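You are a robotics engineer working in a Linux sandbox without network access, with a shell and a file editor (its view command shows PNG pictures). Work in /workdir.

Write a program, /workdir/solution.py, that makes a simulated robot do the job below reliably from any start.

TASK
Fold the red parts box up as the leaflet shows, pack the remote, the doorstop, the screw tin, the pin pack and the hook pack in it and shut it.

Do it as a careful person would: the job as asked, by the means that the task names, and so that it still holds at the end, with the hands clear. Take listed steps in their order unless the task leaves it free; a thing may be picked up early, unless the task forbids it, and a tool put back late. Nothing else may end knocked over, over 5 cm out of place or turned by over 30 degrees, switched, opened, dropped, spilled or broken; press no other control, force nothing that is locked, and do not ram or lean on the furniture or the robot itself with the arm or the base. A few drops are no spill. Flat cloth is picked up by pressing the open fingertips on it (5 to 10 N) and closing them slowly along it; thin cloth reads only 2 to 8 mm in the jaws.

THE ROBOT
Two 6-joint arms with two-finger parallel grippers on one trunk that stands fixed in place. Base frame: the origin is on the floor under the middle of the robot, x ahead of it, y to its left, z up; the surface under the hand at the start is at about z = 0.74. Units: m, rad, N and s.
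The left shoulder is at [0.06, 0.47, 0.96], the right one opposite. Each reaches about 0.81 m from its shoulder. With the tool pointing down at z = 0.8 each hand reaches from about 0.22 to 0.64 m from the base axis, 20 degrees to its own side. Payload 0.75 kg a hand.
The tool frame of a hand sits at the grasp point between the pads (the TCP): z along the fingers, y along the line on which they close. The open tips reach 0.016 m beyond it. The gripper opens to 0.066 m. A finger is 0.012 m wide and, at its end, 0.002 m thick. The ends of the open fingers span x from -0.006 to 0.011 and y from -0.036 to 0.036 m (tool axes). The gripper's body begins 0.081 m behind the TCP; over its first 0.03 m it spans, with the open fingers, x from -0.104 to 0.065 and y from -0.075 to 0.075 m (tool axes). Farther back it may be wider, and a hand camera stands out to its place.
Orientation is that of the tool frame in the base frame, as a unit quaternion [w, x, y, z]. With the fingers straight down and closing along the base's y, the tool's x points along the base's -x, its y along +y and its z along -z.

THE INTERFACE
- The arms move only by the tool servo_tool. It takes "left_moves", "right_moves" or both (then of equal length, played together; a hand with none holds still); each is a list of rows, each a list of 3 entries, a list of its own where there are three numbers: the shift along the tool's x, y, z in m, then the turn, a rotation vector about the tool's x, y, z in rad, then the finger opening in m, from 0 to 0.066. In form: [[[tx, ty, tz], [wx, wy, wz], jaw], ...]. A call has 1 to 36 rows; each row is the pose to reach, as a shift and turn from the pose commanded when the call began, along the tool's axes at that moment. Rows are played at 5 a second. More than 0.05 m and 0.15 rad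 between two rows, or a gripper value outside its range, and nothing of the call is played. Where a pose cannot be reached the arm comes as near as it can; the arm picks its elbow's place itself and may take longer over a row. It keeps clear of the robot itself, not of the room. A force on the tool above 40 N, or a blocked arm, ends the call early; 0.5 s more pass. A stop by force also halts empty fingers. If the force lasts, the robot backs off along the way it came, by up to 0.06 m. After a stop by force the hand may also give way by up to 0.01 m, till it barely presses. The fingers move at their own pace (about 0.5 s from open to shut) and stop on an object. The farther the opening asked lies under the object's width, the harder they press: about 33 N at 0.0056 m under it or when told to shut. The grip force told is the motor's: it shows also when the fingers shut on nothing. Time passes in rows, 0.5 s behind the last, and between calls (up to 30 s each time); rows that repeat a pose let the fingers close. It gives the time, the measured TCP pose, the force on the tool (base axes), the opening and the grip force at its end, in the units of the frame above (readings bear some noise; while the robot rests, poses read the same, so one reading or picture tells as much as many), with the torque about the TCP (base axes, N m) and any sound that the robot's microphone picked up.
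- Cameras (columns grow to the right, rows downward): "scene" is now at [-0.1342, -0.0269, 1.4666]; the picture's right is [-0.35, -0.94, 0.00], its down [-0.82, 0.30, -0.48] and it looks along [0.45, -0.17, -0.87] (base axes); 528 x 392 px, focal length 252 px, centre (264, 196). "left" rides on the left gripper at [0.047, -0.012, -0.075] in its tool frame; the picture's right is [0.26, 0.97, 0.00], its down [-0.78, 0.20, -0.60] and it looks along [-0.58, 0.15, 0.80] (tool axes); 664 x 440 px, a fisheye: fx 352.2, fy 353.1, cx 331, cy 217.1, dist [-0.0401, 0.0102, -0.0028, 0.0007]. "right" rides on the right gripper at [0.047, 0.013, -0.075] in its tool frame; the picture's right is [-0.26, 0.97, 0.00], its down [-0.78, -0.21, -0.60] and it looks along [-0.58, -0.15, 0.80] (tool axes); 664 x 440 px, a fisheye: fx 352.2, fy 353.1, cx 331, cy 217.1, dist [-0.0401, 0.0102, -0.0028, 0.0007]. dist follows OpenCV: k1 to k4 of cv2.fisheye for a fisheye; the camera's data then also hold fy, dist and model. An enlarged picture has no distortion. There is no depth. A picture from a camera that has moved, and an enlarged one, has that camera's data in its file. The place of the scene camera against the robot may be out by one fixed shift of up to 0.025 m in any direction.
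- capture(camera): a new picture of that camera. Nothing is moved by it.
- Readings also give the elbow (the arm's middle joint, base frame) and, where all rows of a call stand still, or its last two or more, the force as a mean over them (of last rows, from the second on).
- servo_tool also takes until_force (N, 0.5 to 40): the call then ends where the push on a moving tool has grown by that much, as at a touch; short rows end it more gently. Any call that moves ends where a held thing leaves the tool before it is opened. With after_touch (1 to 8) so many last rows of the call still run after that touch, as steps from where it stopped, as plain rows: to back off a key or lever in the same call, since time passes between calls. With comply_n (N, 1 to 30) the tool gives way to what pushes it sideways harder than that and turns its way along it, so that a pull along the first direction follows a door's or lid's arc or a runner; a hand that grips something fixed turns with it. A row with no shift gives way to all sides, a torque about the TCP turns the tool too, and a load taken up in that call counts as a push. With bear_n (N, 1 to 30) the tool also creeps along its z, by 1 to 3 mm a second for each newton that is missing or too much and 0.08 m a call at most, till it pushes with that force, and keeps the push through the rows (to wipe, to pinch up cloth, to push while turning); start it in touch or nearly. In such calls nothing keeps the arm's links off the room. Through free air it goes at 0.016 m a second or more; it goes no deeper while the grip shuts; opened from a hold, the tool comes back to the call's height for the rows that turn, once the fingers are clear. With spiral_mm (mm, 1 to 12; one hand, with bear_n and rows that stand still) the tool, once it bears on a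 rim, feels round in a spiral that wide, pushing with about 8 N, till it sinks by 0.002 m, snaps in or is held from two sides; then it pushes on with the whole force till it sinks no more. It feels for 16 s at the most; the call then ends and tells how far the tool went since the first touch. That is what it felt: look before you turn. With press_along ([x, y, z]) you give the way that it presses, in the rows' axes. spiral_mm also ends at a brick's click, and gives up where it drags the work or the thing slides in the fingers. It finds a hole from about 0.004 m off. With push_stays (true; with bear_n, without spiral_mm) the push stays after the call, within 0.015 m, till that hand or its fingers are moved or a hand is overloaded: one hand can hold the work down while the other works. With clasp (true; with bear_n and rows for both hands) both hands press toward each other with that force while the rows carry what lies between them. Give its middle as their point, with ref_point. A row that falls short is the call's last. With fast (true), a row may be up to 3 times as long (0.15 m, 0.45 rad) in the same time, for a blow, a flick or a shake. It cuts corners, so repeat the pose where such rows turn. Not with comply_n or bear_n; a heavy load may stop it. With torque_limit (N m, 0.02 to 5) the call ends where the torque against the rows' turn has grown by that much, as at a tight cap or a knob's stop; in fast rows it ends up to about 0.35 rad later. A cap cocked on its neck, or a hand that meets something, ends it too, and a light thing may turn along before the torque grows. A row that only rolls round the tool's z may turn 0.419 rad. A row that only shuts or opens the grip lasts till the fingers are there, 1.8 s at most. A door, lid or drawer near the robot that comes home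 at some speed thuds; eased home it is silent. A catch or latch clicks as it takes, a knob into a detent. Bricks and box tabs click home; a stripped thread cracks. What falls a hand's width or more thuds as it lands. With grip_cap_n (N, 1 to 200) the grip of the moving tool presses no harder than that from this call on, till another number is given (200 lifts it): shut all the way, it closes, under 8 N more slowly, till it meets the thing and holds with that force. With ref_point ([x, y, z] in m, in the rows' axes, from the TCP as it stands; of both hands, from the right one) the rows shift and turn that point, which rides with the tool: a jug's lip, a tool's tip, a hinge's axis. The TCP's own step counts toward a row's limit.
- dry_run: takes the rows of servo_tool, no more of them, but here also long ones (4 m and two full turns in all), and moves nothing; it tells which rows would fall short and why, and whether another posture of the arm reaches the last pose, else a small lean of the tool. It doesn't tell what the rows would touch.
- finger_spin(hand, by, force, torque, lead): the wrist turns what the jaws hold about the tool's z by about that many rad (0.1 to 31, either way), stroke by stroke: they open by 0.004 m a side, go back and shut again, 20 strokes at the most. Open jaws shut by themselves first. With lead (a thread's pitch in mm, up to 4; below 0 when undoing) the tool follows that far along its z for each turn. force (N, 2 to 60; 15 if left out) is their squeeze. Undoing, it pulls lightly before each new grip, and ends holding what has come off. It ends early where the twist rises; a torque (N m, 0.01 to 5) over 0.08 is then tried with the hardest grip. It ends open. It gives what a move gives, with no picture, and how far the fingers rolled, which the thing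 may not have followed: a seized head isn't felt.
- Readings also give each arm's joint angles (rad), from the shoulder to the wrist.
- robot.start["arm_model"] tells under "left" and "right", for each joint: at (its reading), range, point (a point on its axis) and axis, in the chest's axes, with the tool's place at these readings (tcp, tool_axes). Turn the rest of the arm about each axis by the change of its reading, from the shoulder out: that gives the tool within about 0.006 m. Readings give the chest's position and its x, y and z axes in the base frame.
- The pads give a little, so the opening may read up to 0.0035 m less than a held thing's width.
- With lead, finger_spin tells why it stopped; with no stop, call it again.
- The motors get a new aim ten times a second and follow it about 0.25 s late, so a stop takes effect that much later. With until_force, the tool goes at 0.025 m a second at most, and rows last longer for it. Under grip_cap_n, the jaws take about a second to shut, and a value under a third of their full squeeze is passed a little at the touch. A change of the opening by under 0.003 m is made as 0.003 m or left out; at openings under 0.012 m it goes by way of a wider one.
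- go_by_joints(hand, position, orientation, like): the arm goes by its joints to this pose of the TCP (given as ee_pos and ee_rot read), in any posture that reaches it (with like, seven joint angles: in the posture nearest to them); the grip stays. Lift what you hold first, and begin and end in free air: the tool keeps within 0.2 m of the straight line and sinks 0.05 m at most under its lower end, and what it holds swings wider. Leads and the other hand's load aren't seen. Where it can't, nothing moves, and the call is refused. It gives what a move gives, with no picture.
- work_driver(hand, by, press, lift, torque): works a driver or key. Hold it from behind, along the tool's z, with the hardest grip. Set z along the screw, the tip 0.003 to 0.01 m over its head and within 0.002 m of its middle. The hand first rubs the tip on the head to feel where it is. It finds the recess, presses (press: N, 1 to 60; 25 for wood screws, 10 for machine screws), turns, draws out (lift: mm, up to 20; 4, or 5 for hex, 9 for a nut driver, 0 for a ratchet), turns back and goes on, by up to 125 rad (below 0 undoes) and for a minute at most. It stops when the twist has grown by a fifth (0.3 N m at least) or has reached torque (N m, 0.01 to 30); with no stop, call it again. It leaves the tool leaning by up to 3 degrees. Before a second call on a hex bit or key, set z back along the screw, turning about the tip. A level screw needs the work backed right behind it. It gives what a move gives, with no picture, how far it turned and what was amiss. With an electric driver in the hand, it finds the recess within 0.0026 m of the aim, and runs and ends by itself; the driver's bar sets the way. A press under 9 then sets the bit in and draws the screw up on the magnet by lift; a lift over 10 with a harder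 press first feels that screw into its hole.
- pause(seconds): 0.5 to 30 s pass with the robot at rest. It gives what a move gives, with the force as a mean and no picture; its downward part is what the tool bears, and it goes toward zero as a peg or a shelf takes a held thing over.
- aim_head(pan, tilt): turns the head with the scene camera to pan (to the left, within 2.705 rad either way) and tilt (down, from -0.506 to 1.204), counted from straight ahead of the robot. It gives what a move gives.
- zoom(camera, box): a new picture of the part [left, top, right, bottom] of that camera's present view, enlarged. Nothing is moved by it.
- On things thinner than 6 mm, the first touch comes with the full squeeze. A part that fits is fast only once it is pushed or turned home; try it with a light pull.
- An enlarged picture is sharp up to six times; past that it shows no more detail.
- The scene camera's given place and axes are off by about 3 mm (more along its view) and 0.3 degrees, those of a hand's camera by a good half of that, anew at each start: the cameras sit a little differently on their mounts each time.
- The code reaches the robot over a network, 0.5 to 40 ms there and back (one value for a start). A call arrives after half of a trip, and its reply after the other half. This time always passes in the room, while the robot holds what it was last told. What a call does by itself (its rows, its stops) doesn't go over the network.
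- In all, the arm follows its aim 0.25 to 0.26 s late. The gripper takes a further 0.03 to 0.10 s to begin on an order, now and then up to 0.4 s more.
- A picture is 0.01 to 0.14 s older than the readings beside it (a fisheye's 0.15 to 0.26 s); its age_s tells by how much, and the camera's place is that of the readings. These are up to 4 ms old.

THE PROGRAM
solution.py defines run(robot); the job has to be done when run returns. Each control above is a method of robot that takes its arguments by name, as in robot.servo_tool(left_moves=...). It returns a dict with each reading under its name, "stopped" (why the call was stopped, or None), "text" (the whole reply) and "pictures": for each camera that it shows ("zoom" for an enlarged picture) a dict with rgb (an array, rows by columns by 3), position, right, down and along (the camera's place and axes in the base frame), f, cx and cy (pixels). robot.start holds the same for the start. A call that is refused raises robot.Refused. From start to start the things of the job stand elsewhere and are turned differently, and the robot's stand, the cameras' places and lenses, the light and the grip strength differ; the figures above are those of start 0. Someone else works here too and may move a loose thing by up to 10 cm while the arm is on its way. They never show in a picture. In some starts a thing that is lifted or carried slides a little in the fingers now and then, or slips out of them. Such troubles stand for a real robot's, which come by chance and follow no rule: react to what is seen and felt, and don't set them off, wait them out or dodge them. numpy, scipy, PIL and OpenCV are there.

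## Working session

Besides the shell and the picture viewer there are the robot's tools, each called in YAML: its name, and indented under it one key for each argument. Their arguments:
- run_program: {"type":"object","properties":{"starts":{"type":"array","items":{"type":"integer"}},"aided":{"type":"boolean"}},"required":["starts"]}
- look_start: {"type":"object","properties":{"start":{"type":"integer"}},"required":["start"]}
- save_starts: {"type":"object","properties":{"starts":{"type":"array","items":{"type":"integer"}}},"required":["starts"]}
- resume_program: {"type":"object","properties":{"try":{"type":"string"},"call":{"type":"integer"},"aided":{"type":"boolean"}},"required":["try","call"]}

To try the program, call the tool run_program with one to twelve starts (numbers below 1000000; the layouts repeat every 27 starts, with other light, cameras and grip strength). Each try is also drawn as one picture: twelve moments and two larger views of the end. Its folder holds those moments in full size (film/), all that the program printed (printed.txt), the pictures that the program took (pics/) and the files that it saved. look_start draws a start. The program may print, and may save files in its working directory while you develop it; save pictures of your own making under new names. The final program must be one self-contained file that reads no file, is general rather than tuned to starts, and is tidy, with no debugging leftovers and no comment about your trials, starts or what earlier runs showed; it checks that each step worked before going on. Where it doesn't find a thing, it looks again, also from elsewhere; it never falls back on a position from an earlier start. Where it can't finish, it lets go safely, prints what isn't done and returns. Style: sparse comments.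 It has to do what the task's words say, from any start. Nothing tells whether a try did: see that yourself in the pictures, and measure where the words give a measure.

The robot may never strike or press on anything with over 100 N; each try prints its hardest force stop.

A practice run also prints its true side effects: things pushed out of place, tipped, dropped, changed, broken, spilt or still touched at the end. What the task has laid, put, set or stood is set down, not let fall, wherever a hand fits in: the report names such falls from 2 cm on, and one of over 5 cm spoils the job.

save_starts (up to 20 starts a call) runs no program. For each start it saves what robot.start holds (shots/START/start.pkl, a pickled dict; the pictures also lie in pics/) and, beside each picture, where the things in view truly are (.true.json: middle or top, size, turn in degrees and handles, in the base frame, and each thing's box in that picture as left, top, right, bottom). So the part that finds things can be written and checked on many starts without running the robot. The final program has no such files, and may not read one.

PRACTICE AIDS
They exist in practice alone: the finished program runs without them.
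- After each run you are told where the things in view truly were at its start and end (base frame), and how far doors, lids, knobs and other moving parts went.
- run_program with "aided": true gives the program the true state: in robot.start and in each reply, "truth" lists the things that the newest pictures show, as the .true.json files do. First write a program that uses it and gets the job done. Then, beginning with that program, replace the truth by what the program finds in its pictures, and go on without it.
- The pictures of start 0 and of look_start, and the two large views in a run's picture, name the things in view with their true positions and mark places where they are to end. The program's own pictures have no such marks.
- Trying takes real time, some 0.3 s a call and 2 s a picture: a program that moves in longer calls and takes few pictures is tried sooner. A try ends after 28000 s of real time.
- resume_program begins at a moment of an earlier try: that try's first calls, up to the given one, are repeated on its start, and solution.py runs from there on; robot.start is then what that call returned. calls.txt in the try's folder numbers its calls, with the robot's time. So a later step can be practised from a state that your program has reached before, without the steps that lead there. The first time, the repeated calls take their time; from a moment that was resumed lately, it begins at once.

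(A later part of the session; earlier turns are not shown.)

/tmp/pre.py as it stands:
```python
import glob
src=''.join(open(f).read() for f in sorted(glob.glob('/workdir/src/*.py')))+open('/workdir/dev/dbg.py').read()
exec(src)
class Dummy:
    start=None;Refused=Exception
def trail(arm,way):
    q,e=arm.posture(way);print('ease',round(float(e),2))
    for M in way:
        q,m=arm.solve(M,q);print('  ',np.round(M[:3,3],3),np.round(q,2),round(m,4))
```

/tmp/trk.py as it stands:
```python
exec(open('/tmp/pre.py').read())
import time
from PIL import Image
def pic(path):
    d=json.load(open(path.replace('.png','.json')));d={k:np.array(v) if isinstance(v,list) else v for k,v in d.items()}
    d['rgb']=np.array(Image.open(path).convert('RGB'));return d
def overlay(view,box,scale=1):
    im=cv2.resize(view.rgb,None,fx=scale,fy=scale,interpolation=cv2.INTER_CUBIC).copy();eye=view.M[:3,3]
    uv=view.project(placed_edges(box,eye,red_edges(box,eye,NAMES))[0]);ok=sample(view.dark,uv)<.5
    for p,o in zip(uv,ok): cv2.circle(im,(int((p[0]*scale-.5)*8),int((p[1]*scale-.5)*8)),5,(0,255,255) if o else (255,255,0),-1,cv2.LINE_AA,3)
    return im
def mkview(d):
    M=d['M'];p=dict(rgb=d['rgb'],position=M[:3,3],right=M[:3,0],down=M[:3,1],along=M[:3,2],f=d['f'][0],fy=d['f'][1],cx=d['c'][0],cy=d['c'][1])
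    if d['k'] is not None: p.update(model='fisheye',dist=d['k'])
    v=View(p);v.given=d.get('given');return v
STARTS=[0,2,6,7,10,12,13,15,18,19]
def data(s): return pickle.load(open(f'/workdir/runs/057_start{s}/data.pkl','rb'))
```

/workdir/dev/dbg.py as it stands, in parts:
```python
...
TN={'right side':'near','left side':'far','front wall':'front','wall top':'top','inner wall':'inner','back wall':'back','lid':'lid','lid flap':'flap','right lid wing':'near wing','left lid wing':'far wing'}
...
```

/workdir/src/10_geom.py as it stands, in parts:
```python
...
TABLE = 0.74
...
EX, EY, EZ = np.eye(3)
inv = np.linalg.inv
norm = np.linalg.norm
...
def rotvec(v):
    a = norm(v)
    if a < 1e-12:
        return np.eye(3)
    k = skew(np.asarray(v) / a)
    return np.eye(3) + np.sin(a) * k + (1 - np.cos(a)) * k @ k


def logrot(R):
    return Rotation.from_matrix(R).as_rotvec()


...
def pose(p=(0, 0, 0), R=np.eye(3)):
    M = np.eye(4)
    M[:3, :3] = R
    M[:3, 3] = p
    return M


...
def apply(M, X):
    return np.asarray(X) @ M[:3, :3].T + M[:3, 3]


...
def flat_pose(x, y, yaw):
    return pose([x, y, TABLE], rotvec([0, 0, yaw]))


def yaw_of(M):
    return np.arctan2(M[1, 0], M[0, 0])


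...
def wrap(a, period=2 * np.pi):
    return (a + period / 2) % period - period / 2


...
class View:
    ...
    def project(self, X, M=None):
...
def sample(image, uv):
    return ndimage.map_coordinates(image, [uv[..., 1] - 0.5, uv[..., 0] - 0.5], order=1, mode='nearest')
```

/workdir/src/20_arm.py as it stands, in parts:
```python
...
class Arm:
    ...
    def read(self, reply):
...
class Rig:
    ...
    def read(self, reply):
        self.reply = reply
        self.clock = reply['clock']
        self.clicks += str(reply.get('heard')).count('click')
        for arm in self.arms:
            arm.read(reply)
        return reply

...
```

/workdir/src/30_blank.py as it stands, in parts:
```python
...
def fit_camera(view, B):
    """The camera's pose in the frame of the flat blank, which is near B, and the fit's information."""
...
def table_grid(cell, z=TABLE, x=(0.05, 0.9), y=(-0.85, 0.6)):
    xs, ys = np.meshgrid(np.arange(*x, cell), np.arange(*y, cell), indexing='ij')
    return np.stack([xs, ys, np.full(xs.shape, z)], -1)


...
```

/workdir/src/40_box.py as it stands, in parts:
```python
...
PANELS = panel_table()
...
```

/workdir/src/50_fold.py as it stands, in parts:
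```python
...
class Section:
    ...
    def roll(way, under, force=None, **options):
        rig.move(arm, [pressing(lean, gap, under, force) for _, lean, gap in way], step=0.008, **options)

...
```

View /tmp/m.png

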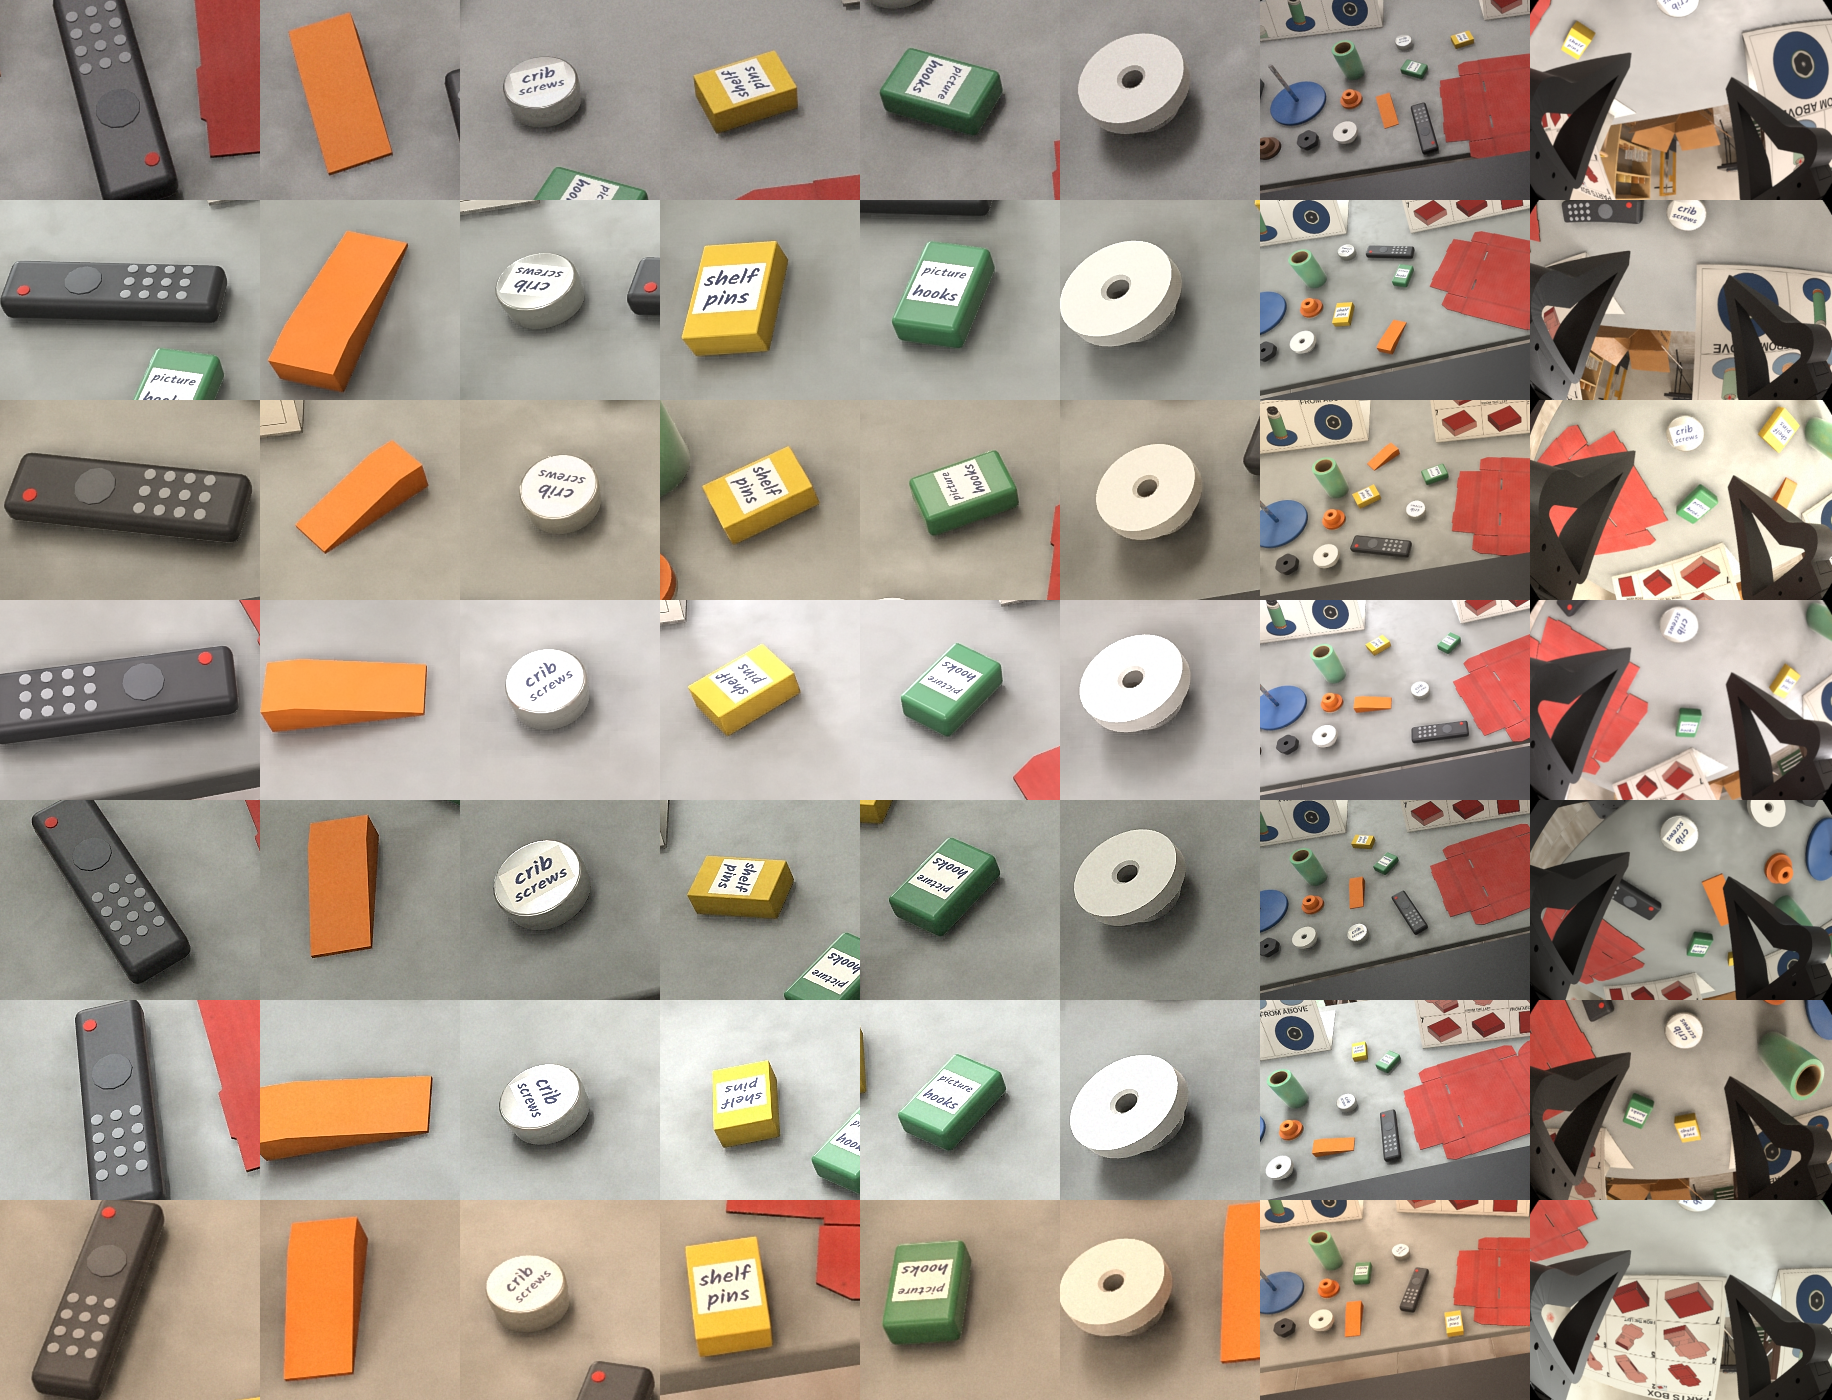

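```bash
cd /workdir && cat > src/44_items.py <<'E'


# Length, width and height; a thing's frame lies under its middle, with x along its length.
SIZES = {'remote': (0.14, 0.04, 0.019), 'doorstop': (0.09, 0.036, 0.022), 'screw tin': (0.05, 0.05, 0.021),
         'pin pack': (0.06, 0.04, 0.02), 'hook pack': (0.066, 0.042, 0.021)}
HUES = {'doorstop': (13, 35), 'pin pack': (37, 68), 'hook pack': (85, 170)}
SHELF = np.array([[x, y, TABLE] for x in (0.22, 0.78) for y in (-0.18, 0.42)])


def ring(radius, z, n=24):
    a = np.linspace(0, 2 * np.pi, n, endpoint=False)
    return np.c_[radius * np.cos(a), radius * np.sin(a), np.full(n, z)]


def corners_of(name):
    """The corners of what shows in a thing's own colour."""
    length, width, height = SIZES[name]
    if name == 'screw tin':
        return ring(width / 2 - 0.0005, height)
    profile = [(-0.5, 0), (-0.5, 1), (0.5, 1), (0.5, 0)]
    if name == 'doorstop':
        profile[1:2] = [(-0.5, 0.1), (0.3, 1)]
    return np.array([[x * length, y * width, z * height] for x, z in profile for y in (-0.5, 0.5)])


def balanced(view):
    """The picture with the table as plain white, and its hue and saturation."""
    rgb = cv2.GaussianBlur(view.rgb.astype(np.float32), (0, 0), 0.7) + 3
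    grey = (np.ptp(rgb, axis=2) < 0.33 * rgb.max(2))
    grey &= rgb.sum(2) >= 0.7 * np.percentile(rgb.sum(2)[grey], 85)
    rgb /= np.median(rgb[grey], axis=0)
    return rgb, *np.moveaxis(cv2.cvtColor(rgb, cv2.COLOR_RGB2HSV), 2, 0)[:2]


def likeness(view, name):
    """A picture that rises by one or more where the thing's colour begins."""
    rgb, hue, saturation = balanced(view)
    if name in HUES:
        return np.clip((saturation - 0.15) / 0.2, 0, 1) * (hue > HUES[name][0]) * (hue < HUES[name][1])
    if name == 'remote':
        return np.clip(-np.log(rgb.max(2)) / 0.35 - 0.7, 0, 1.3) * (saturation < 0.35)
    return np.clip(np.log(rgb.min(2)) / 0.1 + 1, -4, None)


def silhouette(name, M, eye, n=48):
    """Points round a thing as the eye sees it, and the level ways out from them."""
    V = apply(M, corners_of(name))
    flat = (V - eye)[:, :2] / (eye[2] - V[:, 2:])
    hull = cv2.convexHull(flat.astype(np.float32), returnPoints=False)[:, 0]
    a, b = hull, np.roll(hull, -1)
    side = flat[b] - flat[a]
    ends = np.cumsum(norm(side, axis=1))
    s = (np.arange(n) + 0.5) * ends[-1] / n
    k = np.searchsorted(ends, s)
    length = norm(side[k], axis=1, keepdims=True)
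    return V[b[k]] + (V[a[k]] - V[b[k]]) * (ends[k] - s)[:, None] / length, np.cross(np.c_[side[k] / length, s * 0], EZ)


def match_thing(view, image, name, places, yaws, depths):
    """For each place: how well the thing's outline shows there, and at which yaw."""
    scores = []
    for yaw in yaws:
        middle = places.mean(0)
        X, out = silhouette(name, pose(middle, rotvec([0, 0, yaw])), view.M[:3, 3])
        X = X + (places - middle)[:, None]
        steps = [sample(image, view.project(X - d * out)) - sample(image, view.project(X + d * out)) for d in depths]
        scores.append(np.clip(steps, -0.3, 1).mean((0, 2)))
    return np.max(scores, 0), np.asarray(yaws)[np.argmax(scores, 0)]


def yaw_steps(name):
    return np.radians(np.arange(0, {'screw tin': 1, 'doorstop': 360}.get(name, 180), 10))


def square(middle, span, step):
    return middle + np.mgrid[-span:span + 1e-6:step, -span:span + 1e-6:step, :1].reshape(3, -1).T


def fit_thing(view, name, M, span, yaws):
    """The thing's pose within span of M, and the share of its outline that shows."""
    image, p = likeness(view, name), M[:3, 3]
    for span, step, depths, twist in ((span, 0.003, [0.004], 5), (0.004, 0.001, [0.001, 0.002, 0.003], 1.5),
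                                      (0.001, 0.0005, [0.001, 0.002, 0.003], 0)):
        places = square(p, span, step)
        scores, found = match_thing(view, image, name, places, yaws, depths)
        p, yaw = places[scores.argmax()], found[scores.argmax()]
        yaws = yaw + np.radians(twist / 2) * np.arange(-2, 3)[:1 if name == 'screw tin' else 5]
    return pose(p, rotvec([0, 0, yaw])), match_thing(view, image, name, p[None], [yaw], [0.003])[0][0]


def has_label(view, name, M):
    """Whether there is writing on white where the tin and the packs have their labels."""
    z = SIZES[name][2]
    paper = sample(view.rgb.min(2).astype(float), view.project(apply(M, [ring(r, z, 60) for r in (0.011, 0.012, 0.013)])))
    white = np.percentile(paper, 70)
    return (paper < 0.8 * white).mean() > 0.04 and white > 0.7 * np.median(view.rgb.min(2))


def thing_guesses(view, name, region, z=TABLE):
    """The likeliest poses of a thing within a rectangle of the table."""
    image = likeness(view, name)
    places = table_grid(0.005, z, *np.c_[region.min(0), region.max(0)][:2]).reshape(-1, 3)
    around = [view.project(places + step + EZ * SIZES[name][2] * 0.8) for step in ring(0.015, 0, 8)]
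    places = places[(sample(image, np.array(around)) > 0.7).mean(0) > 0.2]
    if not len(places):
        return
    scores, yaws = match_thing(view, image, name, places, yaw_steps(name), [0.005])
    for _ in range(3):
        k = scores.argmax()
        if scores[k] > 0.35:
            yield pose(places[k], rotvec([0, 0, yaws[k]]))
        scores[norm(places - places[k], axis=1) < 0.04] = 0
E
cat > /tmp/t2.py <<'E'
exec(open('/tmp/trk.py').read())
for s in STARTS:
    d=data(s);T=d['truth'];whole=mkview(d['whole']);t=T['red parts box']
    P=[];Q=[]
    for k,t2 in T.items():
        n=TN.get(k[14:])
        if n in('near','far','front','back','lid','flap'): P.append(PANELS[n][1][:2]);Q.append(t2['pivot'][:2])
    P,Q=np.array(P),np.array(Q);a,b=P-P.mean(0),Q-Q.mean(0);yaw=np.arctan2((a[:,0]*b[:,1]-a[:,1]*b[:,0]).sum(),(a*b).sum())
    B=flat_pose(*(Q.mean(0)-rotvec([0,0,yaw])[:2,:2]@P.mean(0)),yaw)
    f=fit_camera(whole,d['B']);shift=B@f[0]@inv(whole.given)
    area=mkview(d['area']);area.M=shift@area.M
    print('start',s,'shift',np.round((area.M-area.given)[:3,3]*1000),np.round(np.degrees(logrot(shift[:3,:3])),2))
    for n in SIZES:
        t0=time.time();o=[]
        for G in thing_guesses(area,n,SHELF):
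            c=np.array(T[n]['centre']);near=norm(G[:2,3]-c[:2])<.02;v=area
            hub='top hub' in T and norm(G[:2,3]-T['top hub']['centre'][:2])<.03
            if near or hub: v=mkview(d['close'][n if near else 'top hub']);v.M=shift@v.M
            M,sc=fit_thing(v,n,G,.009,yaw_steps(n))
            ty=T[n]['yaw']+(0 if n=='doorstop' else 90)
            o.append((f"OK {np.round((M[:2,3]-c[:2])*1000,1)} {wrap(np.degrees(yaw_of(M))-ty,360 if n=='doorstop' else 180):.0f}" if near else f"other {np.round(M[:2,3],2)}")+f" s={sc:.2f} l={int(has_label(v,n,M))}")
        print(f'  {n:10s} {time.time()-t0:.1f}s',' | '.join(o))
E
python3 /tmp/t2.py
```

```text
start 0 shift [-22. -15. -12.] [ 0.31 -0.97  0.22]
  remote     0.7s OK [-7.  0.] 0 s=0.88 l=0 | other [0.34 0.06] s=0.64 l=1 | other [0.25 0.05] s=0.48 l=1
  doorstop   0.5s OK [-4.   1.5] 0 s=1.00 l=0 | other [0.41 0.15] s=0.62 l=0 | other [0.36 0.14] s=0.58 l=0
  screw tin  0.4s other [0.34 0.25] s=0.54 l=1 | OK [-0.5  3. ] -16 s=1.00 l=1 | other [0.51 0.07] s=0.64 l=1
  pin pack   0.2s OK [1.5 1. ] 0 s=0.89 l=1
  hook pack  0.1s 
start 2 shift [179. 212.  -4.] [  0.06   0.15 -20.48]
  remote     1.5s other [0.58 0.18] s=0.95 l=0 | other [0.64 0.15] s=0.50 l=1 | other [0.54 0.19] s=0.53 l=0
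  doorstop   0.5s other [0.51 0.1 ] s=0.99 l=0 | other [0.7  0.22] s=0.33 l=1 | other [0.66 0.25] s=0.36 l=1
  screw tin  0.3s other [0.58 0.27] s=0.60 l=1 | other [0.63 0.07] s=1.00 l=1 | other [0.71 0.26] s=0.62 l=0
  pin pack   0.2s other [0.72 0.  ] s=0.86 l=1
  hook pack  0.1s 
start 6 shift [-8. -1. -6.] [-0.11 -0.17  0.3 ]
  remote     0.5s OK [-6.5 -1.5] 0 s=0.95 l=0 | other [0.33 0.02] s=0.55 l=1 | other [0.41 0.04] s=0.61 l=0
  doorstop   0.5s OK [-1.   0.5] -0 s=1.00 l=0 | other [0.29 0.12] s=0.58 l=0 | other [0.46 0.25] s=0.33 l=1
  screw tin  0.3s other [0.34 0.24] s=0.56 l=1 | OK [-2.   0.5] -18 s=1.00 l=1 | other [0.46 0.28] s=0.66 l=0
  pin pack   0.2s OK [-1.5  1. ] 0 s=0.91 l=1
  hook pack  0.1s other [0.56 0.26] s=0.33 l=0
start 7 shift [11. -7. -9.] [ 0.21  0.4  -0.26]
  remote     0.6s OK [-2.  -2.5] -0 s=0.69 l=0 | other [0.25 0.16] s=0.40 l=1 | other [0.25 0.12] s=0.39 l=1
  doorstop   0.5s OK [3.  1.5] -1 s=1.00 l=0 | other [0.46 0.35] s=0.37 l=1 | other [0.29 0.15] s=0.37 l=0
  screw tin  0.3s other [0.34 0.34] s=0.56 l=1 | OK [ 3.  -0.5] 14 s=0.97 l=1 | other [0.47 0.38] s=0.62 l=0
  pin pack   0.2s OK [3.5 1.5] -0 s=0.96 l=1 | other [0.36 0.26] s=0.33 l=1
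  hook pack  0.2s OK [6.  1.5] 4 s=0.45 l=1
start 10 shift [ 3. -1. -5.] [ 0.31  0.23 -0.02]
  remote     0.6s OK [-4.5 -1. ] 0 s=0.72 l=1 | other [0.3 0.2] s=0.43 l=1 | other [0.24 0.36] s=0.33 l=1
  doorstop   0.5s OK [-0.5  1. ] -0 s=1.00 l=0 | other [0.41 0.3 ] s=0.31 l=1 | other [0.37 0.3 ] s=0.34 l=1
  screw tin  0.4s other [0.28 0.3 ] s=0.55 l=1 | OK [-2.   0.5] 16 s=1.00 l=1 | other [0.42 0.33] s=0.67 l=0
  pin pack   0.2s OK [-1.   1.5] 0 s=0.88 l=1
  hook pack  0.1s 
start 12 shift [ 4. -9. -7.] [0.09 0.36 0.29]
  remote     0.5s OK [-4.5 -1.5] -0 s=0.68 l=1 | other [0.29 0.05] s=0.34 l=0 | other [0.3  0.34] s=0.29 l=1
  doorstop   0.5s OK [-1.   0.5] 1 s=1.00 l=0 | other [0.44 0.27] s=0.40 l=1 | other [0.45 0.31] s=0.32 l=1
  screw tin  0.3s other [0.34 0.29] s=0.56 l=0 | OK [-2.  0.] -36 s=1.00 l=1 | other [0.47 0.33] s=0.63 l=0
  pin pack   0.2s OK [-1.   0.5] -1 s=0.88 l=1
  hook pack  0.2s OK [3. 0.] 1 s=0.43 l=1
start 13 shift [-6. -6. -6.] [ 0.13  0.12 -0.32]
  remote     0.5s OK [-2.5  0. ] -0 s=0.96 l=1 | other [0.3  0.07] s=0.50 l=1 | other [0.38 0.1 ] s=0.64 l=0
  doorstop   0.5s OK [2. 1.] -0 s=1.00 l=0 | other [0.48 0.23] s=0.50 l=0 | other [0.46 0.36] s=0.34 l=1
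  screw tin  0.4s OK [0.5 0.5] -28 s=1.00 l=1 | other [0.34 0.34] s=0.56 l=0 | other [0.47 0.38] s=0.65 l=0
  pin pack   0.2s OK [2.  0.5] 0 s=0.90 l=1
  hook pack  0.1s 
start 15 shift [ -0. -13. -10.] [0.   0.08 0.16]
  remote     0.5s OK [-2.5 -1. ] -0 s=0.76 l=0 | other [0.37 0.11] s=0.38 l=0 | other [0.24 0.31] s=0.34 l=1
  doorstop   0.5s OK [2.5 0.5] -1 s=1.00 l=0 | other [0.5  0.17] s=0.59 l=0 | other [0.44 0.17] s=0.55 l=0
  screw tin  0.3s other [0.28 0.25] s=0.53 l=1 | OK [0.5 0.5] 72 s=1.00 l=1 | other [ 0.48 -0.01] s=0.61 l=1
  pin pack   0.3s OK [2.5 0.5] -1 s=0.97 l=1 | other [0.47 0.11] s=0.34 l=1
  hook pack  0.2s other [0.51 0.26] s=0.32 l=0 | OK [4.5 0. ] -1 s=0.66 l=1
start 18 shift [79. 80. -5.] [ 0.09  0.06 -9.4 ]
  remote     0.8s other [0.41 0.16] s=0.89 l=0 | other [0.27 0.41] s=0.15 l=0 | other [0.32 0.36] s=0.49 l=0
  doorstop   0.4s other [0.44 0.29] s=1.00 l=0 | other [0.54 0.4 ] s=0.37 l=1 | other [0.5 0.4] s=0.35 l=1
  screw tin  0.3s other [0.42 0.42] s=0.61 l=0 | other [0.55 0.25] s=1.00 l=1 | other [0.31 0.07] s=0.78 l=0
  pin pack   0.2s other [0.73 0.19] s=0.89 l=1 | other [0.69 0.19] s=0.38 l=0
  hook pack  0.1s 
start 19 shift [  1. -12.  -7.] [-0.13  0.1  -0.23]
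  remote     0.5s OK [-4. -1.] 0 s=0.77 l=0 | other [0.4  0.08] s=0.36 l=1 | other [0.48 0.05] s=0.40 l=1
  doorstop   0.5s OK [0.5 1.5] -0 s=1.00 l=0 | other [0.41 0.22] s=0.55 l=0 | other [0.51 0.3 ] s=0.35 l=1
  screw tin  0.4s OK [0. 1.] -54 s=1.00 l=1 | other [0.39 0.3 ] s=0.56 l=0 | other [0.52 0.33] s=0.62 l=0
  pin pack   0.2s OK [0.5 0.5] 0 s=0.77 l=1 | other [ 0.28 -0.02] s=0.41 l=0
  hook pack  0.2s other [0.62 0.31] s=0.28 l=0
```

```bash
cd /workdir && python3 - <<'E'
exec(open('/tmp/trk.py').read())
rows=[]
for s in (0,6,10,12,13,19):
    d=data(s);row=[]
    for n in('remote','hook pack'):
        v=mkview(d['close'][n]);rgb,h,sat=balanced(v);c=np.s_[76:316,144:384]
        row+=[v.rgb[c],np.dstack([np.clip(likeness(v,n)*190,0,255)]*3)[c].astype(np.uint8),np.dstack([np.clip(sat*400,0,255)]*3)[c].astype(np.uint8)]
        if n=='hook pack': m=(sat>.25)&(v.rgb[...,1]>v.rgb[...,0]);print(s,np.percentile(h[c][m[c]],[5,50,95]),np.percentile(sat[c][m[c]],[5,50,95]))
    rows.append(np.hstack(row))
cv2.imwrite('/tmp/m.png',np.vstack(rows)[...,::-1])
E
```

```text
0 [127.8237 135.3357 141.2387] [0.2536 0.3284 0.3983]
6 [136.1804 139.853  143.5463] [0.2557 0.314  0.4099]
10 [127.2704 131.2253 138.4207] [0.2697 0.3683 0.3944]
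12 [126.2582 135.1812 139.9093] [0.272  0.3242 0.3808]
13 [128.0455 136.024  142.455 ] [0.2533 0.3269 0.3993]
19 [126.7703 133.5731 138.655 ] [0.2532 0.3252 0.3887]
```

View /tmp/m.png

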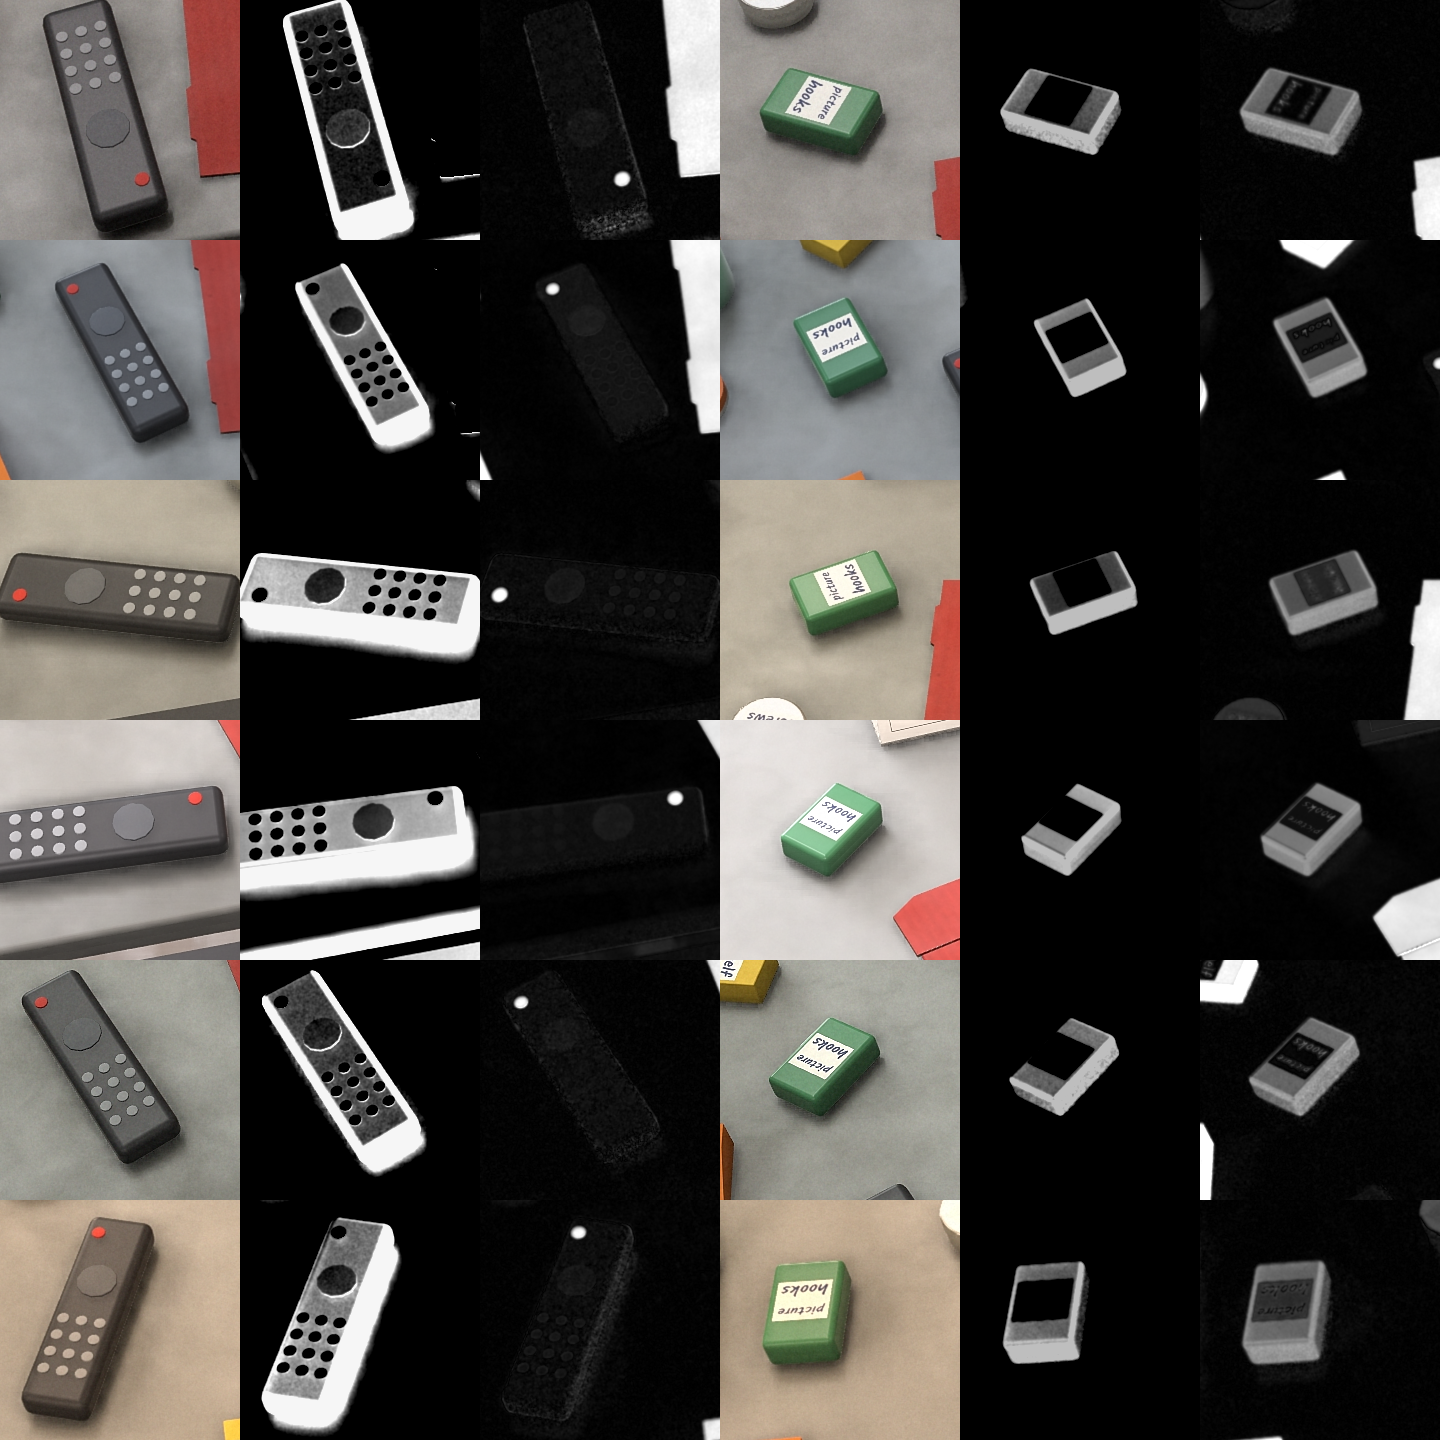

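```bash
cd /workdir && python3 - <<'E'
s=open('src/44_items.py').read()
s=s.replace("(saturation - 0.15) / 0.2","(saturation - 0.1) / 0.12")
s=s.replace("np.clip(-np.log(rgb.max(2)) / 0.35 - 0.7, 0, 1.3) * (saturation < 0.35)","np.clip(-np.log(rgb.max(2)) / 0.4, 0, None) * np.clip((0.55 - saturation) / 0.15, 0, 1)")
s=s.replace("""    return np.array([[x * length, y * width, z * height] for x, z in profile for y in (-0.5, 0.5)])
""","""    V = np.array([[x * length, y * width, z * height] for x, z in profile for y in (-0.5, 0.5)])
    inward = np.sign([0, 0, height / 2] - V) * ROUNDING.get(name, 0)
    return np.concatenate([V + inward * (1 - keep) for keep in np.eye(3)])
""")
s=s.replace("SHELF =","ROUNDING = {'remote': 0.003, 'hook pack': 0.002}\nSHELF =")
s=s.replace("places, yaw_steps(name), [0.005])","places, yaw_steps(name), [0.004])")
s=s.replace("table_grid(0.005, z,","table_grid(0.004, z,")
open('src/44_items.py','w').write(s)
s=open('/tmp/t2.py').read()
s=s.replace("    f=fit_camera","    if len(P)<3: B=flat_pose(*t['centre'][:2],np.radians(t['yaw']-180))\n    f=fit_camera")
open('/tmp/t2.py','w').write(s)
E
python3 /tmp/t2.py | cut -c1-130
```

```text
start 0 shift [-19.  -9. -12.] [ 0.3  -0.97 -0.45]
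  remote     1.4s OK [-2.5  1.5] -1 s=0.98 l=0 | other [0.3  0.05] s=0.82 l=0 | other [0.25 0.03] s=0.57 l=1
  doorstop   0.7s OK [1.  1.5] -0 s=1.00 l=0 | other [0.42 0.15] s=0.56 l=0 | other [0.36 0.14] s=0.54 l=0
  screw tin  0.4s OK [4. 0.] -16 s=1.00 l=1 | other [0.51 0.07] s=0.64 l=1 | other [0.33 0.25] s=0.54 l=1
  pin pack   0.2s OK [ 4.  -1.5] -1 s=0.92 l=1
  hook pack  0.5s OK [2.5 1. ] -1 s=0.89 l=1 | other [0.55 0.24] s=0.49 l=0 | other [0.62 0.27] s=0.39 l=0
start 2 shift [-6.  2. -4.] [0.03 0.16 0.52]
  remote     1.1s OK [-4.  -1.5] 1 s=1.00 l=0 | other [0.34 0.15] s=0.67 l=1 | other [0.4  0.15] s=0.60 l=0
  doorstop   0.6s OK [-2. -1.] 0 s=1.00 l=0 | other [0.46 0.24] s=0.34 l=1 | other [0.36 0.07] s=0.36 l=1
  screw tin  0.4s OK [-4.5 -0.5] -24 s=1.00 l=1 | other [0.34 0.24] s=0.56 l=0 | other [0.46 0.28] s=0.63 l=0
  pin pack   0.2s OK [-2.   0.5] -0 s=0.96 l=1
  hook pack  0.4s OK [-2.5  0.5] 2 s=0.93 l=1 | other [0.54 0.24] s=0.52 l=0 | other [0.61 0.27] s=0.34 l=0
start 6 shift [-5.  5. -6.] [-0.11 -0.17 -0.37]
  remote     1.1s OK [ 0.  -0.5] -0 s=1.00 l=1 | other [0.35 0.02] s=0.66 l=1 | other [0.41 0.04] s=0.63 l=0
  doorstop   0.6s OK [3.5 1.5] -0 s=1.00 l=0 | other [0.34 0.14] s=0.48 l=1 | other [0.28 0.12] s=0.47 l=0
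  screw tin  0.4s OK [ 2.  -0.5] -18 s=1.00 l=1 | other [0.34 0.25] s=0.56 l=0 | other [0.47 0.28] s=0.66 l=0
  pin pack   0.2s OK [ 3.5 -0.5] -1 s=0.99 l=1
  hook pack  0.4s OK [ 3.5 -0.5] -1 s=1.00 l=1 | other [0.55 0.24] s=0.48 l=0 | other [0.62 0.27] s=0.39 l=0
start 7 shift [11. -8. -9.] [ 0.21  0.4  -0.17]
  remote     1.0s OK [1.5 0. ] 1 s=0.92 l=1 | other [0.61 0.17] s=0.52 l=0 | other [0.25 0.15] s=0.42 l=1
  doorstop   0.6s OK [2.5 1.5] -1 s=1.00 l=0 | other [0.46 0.35] s=0.37 l=1 | other [0.42 0.35] s=0.35 l=1
  screw tin  0.4s other [0.34 0.34] s=0.56 l=1 | OK [2. 0.] 14 s=0.98 l=1 | other [0.49 0.1 ] s=0.59 l=1
  pin pack   0.3s OK [2.  1.5] -0 s=0.93 l=1 | other [0.36 0.26] s=0.32 l=1
  hook pack  0.4s OK [2.5 1.5] 0 s=0.99 l=1 | other [0.55 0.34] s=0.48 l=0 | other [0.62 0.38] s=0.41 l=0
start 10 shift [ 3. -2. -5.] [0.31 0.23 0.05]
  remote     1.1s OK [-2.  -0.5] 0 s=0.99 l=1 | other [0.3 0.2] s=0.65 l=1 | other [0.27 0.33] s=0.44 l=0
  doorstop   0.6s OK [-0.5  1. ] 0 s=0.97 l=0 | other [0.62 0.16] s=0.38 l=1 | other [0.4  0.31] s=0.30 l=1
  screw tin  0.4s other [0.28 0.3 ] s=0.56 l=1 | OK [-2.5  0.5] 16 s=1.00 l=1 | other [0.41 0.33] s=0.68 l=0
  pin pack   0.2s OK [-1.5  1.5] 0 s=0.91 l=1
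  hook pack  0.4s OK [0. 0.] 0 s=0.89 l=1 | other [0.49 0.3 ] s=0.44 l=0 | other [0.56 0.33] s=0.36 l=0
start 12 shift [  3. -12.  -7.] [0.09 0.36 0.53]
  remote     1.1s OK [-1.5 -1. ] -0 s=0.99 l=1 | other [ 0.29 -0.02] s=0.64 l=0 | other [0.3  0.05] s=0.58 l=1
  doorstop   0.6s OK [-2.  0.] 1 s=1.00 l=0 | other [0.44 0.27] s=0.37 l=1 | other [0.45 0.3 ] s=0.32 l=1
  screw tin  0.4s OK [-2.5 -0.5] -36 s=1.00 l=1 | other [0.33 0.3 ] s=0.55 l=0 | other [0.47 0.33] s=0.63 l=0
  pin pack   0.2s OK [-2.  1.] -1 s=0.89 l=1
  hook pack  0.4s OK [-0.5  0.5] 0 s=0.90 l=1 | other [0.54 0.29] s=0.49 l=0 | other [0.61 0.33] s=0.40 l=0
start 13 shift [-6. -4. -6.] [ 0.13  0.12 -0.61]
  remote     1.0s OK [0.5 0.5] -0 s=1.00 l=1 | other [0.3  0.07] s=0.54 l=1 | other [0.39 0.1 ] s=0.65 l=0
  doorstop   0.5s OK [3.5 0. ] -1 s=1.00 l=0 | other [0.49 0.23] s=0.45 l=0 | other [0.43 0.23] s=0.53 l=0
  screw tin  0.4s OK [2.  0.5] -28 s=1.00 l=1 | other [0.35 0.34] s=0.56 l=0 | other [0.47 0.38] s=0.64 l=0
  pin pack   0.2s OK [ 3.5 -1.5] -0 s=0.95 l=1
  hook pack  0.4s OK [ 3.5 -1. ] -0 s=0.89 l=1 | other [0.55 0.35] s=0.50 l=0 | other [0.62 0.38] s=0.43 l=0
start 15 shift [ -3. -18. -10.] [0.   0.08 0.63]
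  remote     1.2s OK [-2.  0.] 0 s=0.98 l=1 | other [0.36 0.04] s=0.65 l=0 | other [0.27 0.38] s=0.42 l=1
  doorstop   0.6s OK [-1.5  0.5] 0 s=1.00 l=0 | other [0.44 0.17] s=0.54 l=0 | other [0.49 0.17] s=0.48 l=0
  screw tin  0.4s other [0.28 0.25] s=0.53 l=1 | OK [-2.5  1.5] 72 s=1.00 l=1 | other [ 0.48 -0.01] s=0.59 l=1
  pin pack   0.3s OK [-1.  1.] 0 s=0.99 l=1 | other [0.47 0.11] s=0.33 l=1
  hook pack  0.4s OK [-0.5  0. ] 1 s=0.89 l=1 | other [0.49 0.25] s=0.47 l=0 | other [0.55 0.27] s=0.34 l=0
start 18 shift [ 8. -3. -5.] [ 0.09  0.06 -0.4 ]
  remote     0.9s OK [ 0.  -0.5] 0 s=0.95 l=1 | other [0.29 0.14] s=0.68 l=1 | other [0.36 0.15] s=0.68 l=0
  doorstop   0.5s OK [2.5 1. ] -1 s=0.99 l=0 | other [0.41 0.4 ] s=0.36 l=1 | other [0.32 0.25] s=0.51 l=0
  screw tin  0.4s OK [1. 0.] 62 s=1.00 l=1 | other [0.29 0.4 ] s=0.56 l=0 | other [0.23 0.04] s=0.77 l=0
  pin pack   0.3s OK [ 1.5 -1. ] -0 s=0.95 l=1 | other [0.59 0.22] s=0.36 l=0
  hook pack  0.4s OK [ 2.  -1.5] 0 s=0.86 l=1 | other [0.5 0.4] s=0.45 l=0 | other [0.54 0.42] s=0.36 l=0
start 19 shift [  1. -12.  -7.] [-0.13  0.1  -0.23]
  remote     1.0s OK [-1.  -0.5] 0 s=0.92 l=1 | other [0.42 0.08] s=0.57 l=1 | other [0.48 0.05] s=0.59 l=0
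  doorstop   0.6s OK [0.5 1.5] -0 s=1.00 l=0 | other [0.41 0.22] s=0.45 l=0 | other [0.36 0.22] s=0.52 l=0
  screw tin  0.4s other [0.39 0.29] s=0.56 l=1 | OK [0. 1.] -54 s=1.00 l=1 | other [0.52 0.33] s=0.62 l=0
  pin pack   0.3s OK [0.5 0.5] 0 s=0.77 l=1 | other [ 0.28 -0.02] s=0.38 l=0
  hook pack  0.5s OK [1.  1.5] 1 s=0.95 l=1 | other [0.59 0.3 ] s=0.49 l=0 | other [0.67 0.33] s=0.37 l=0
```

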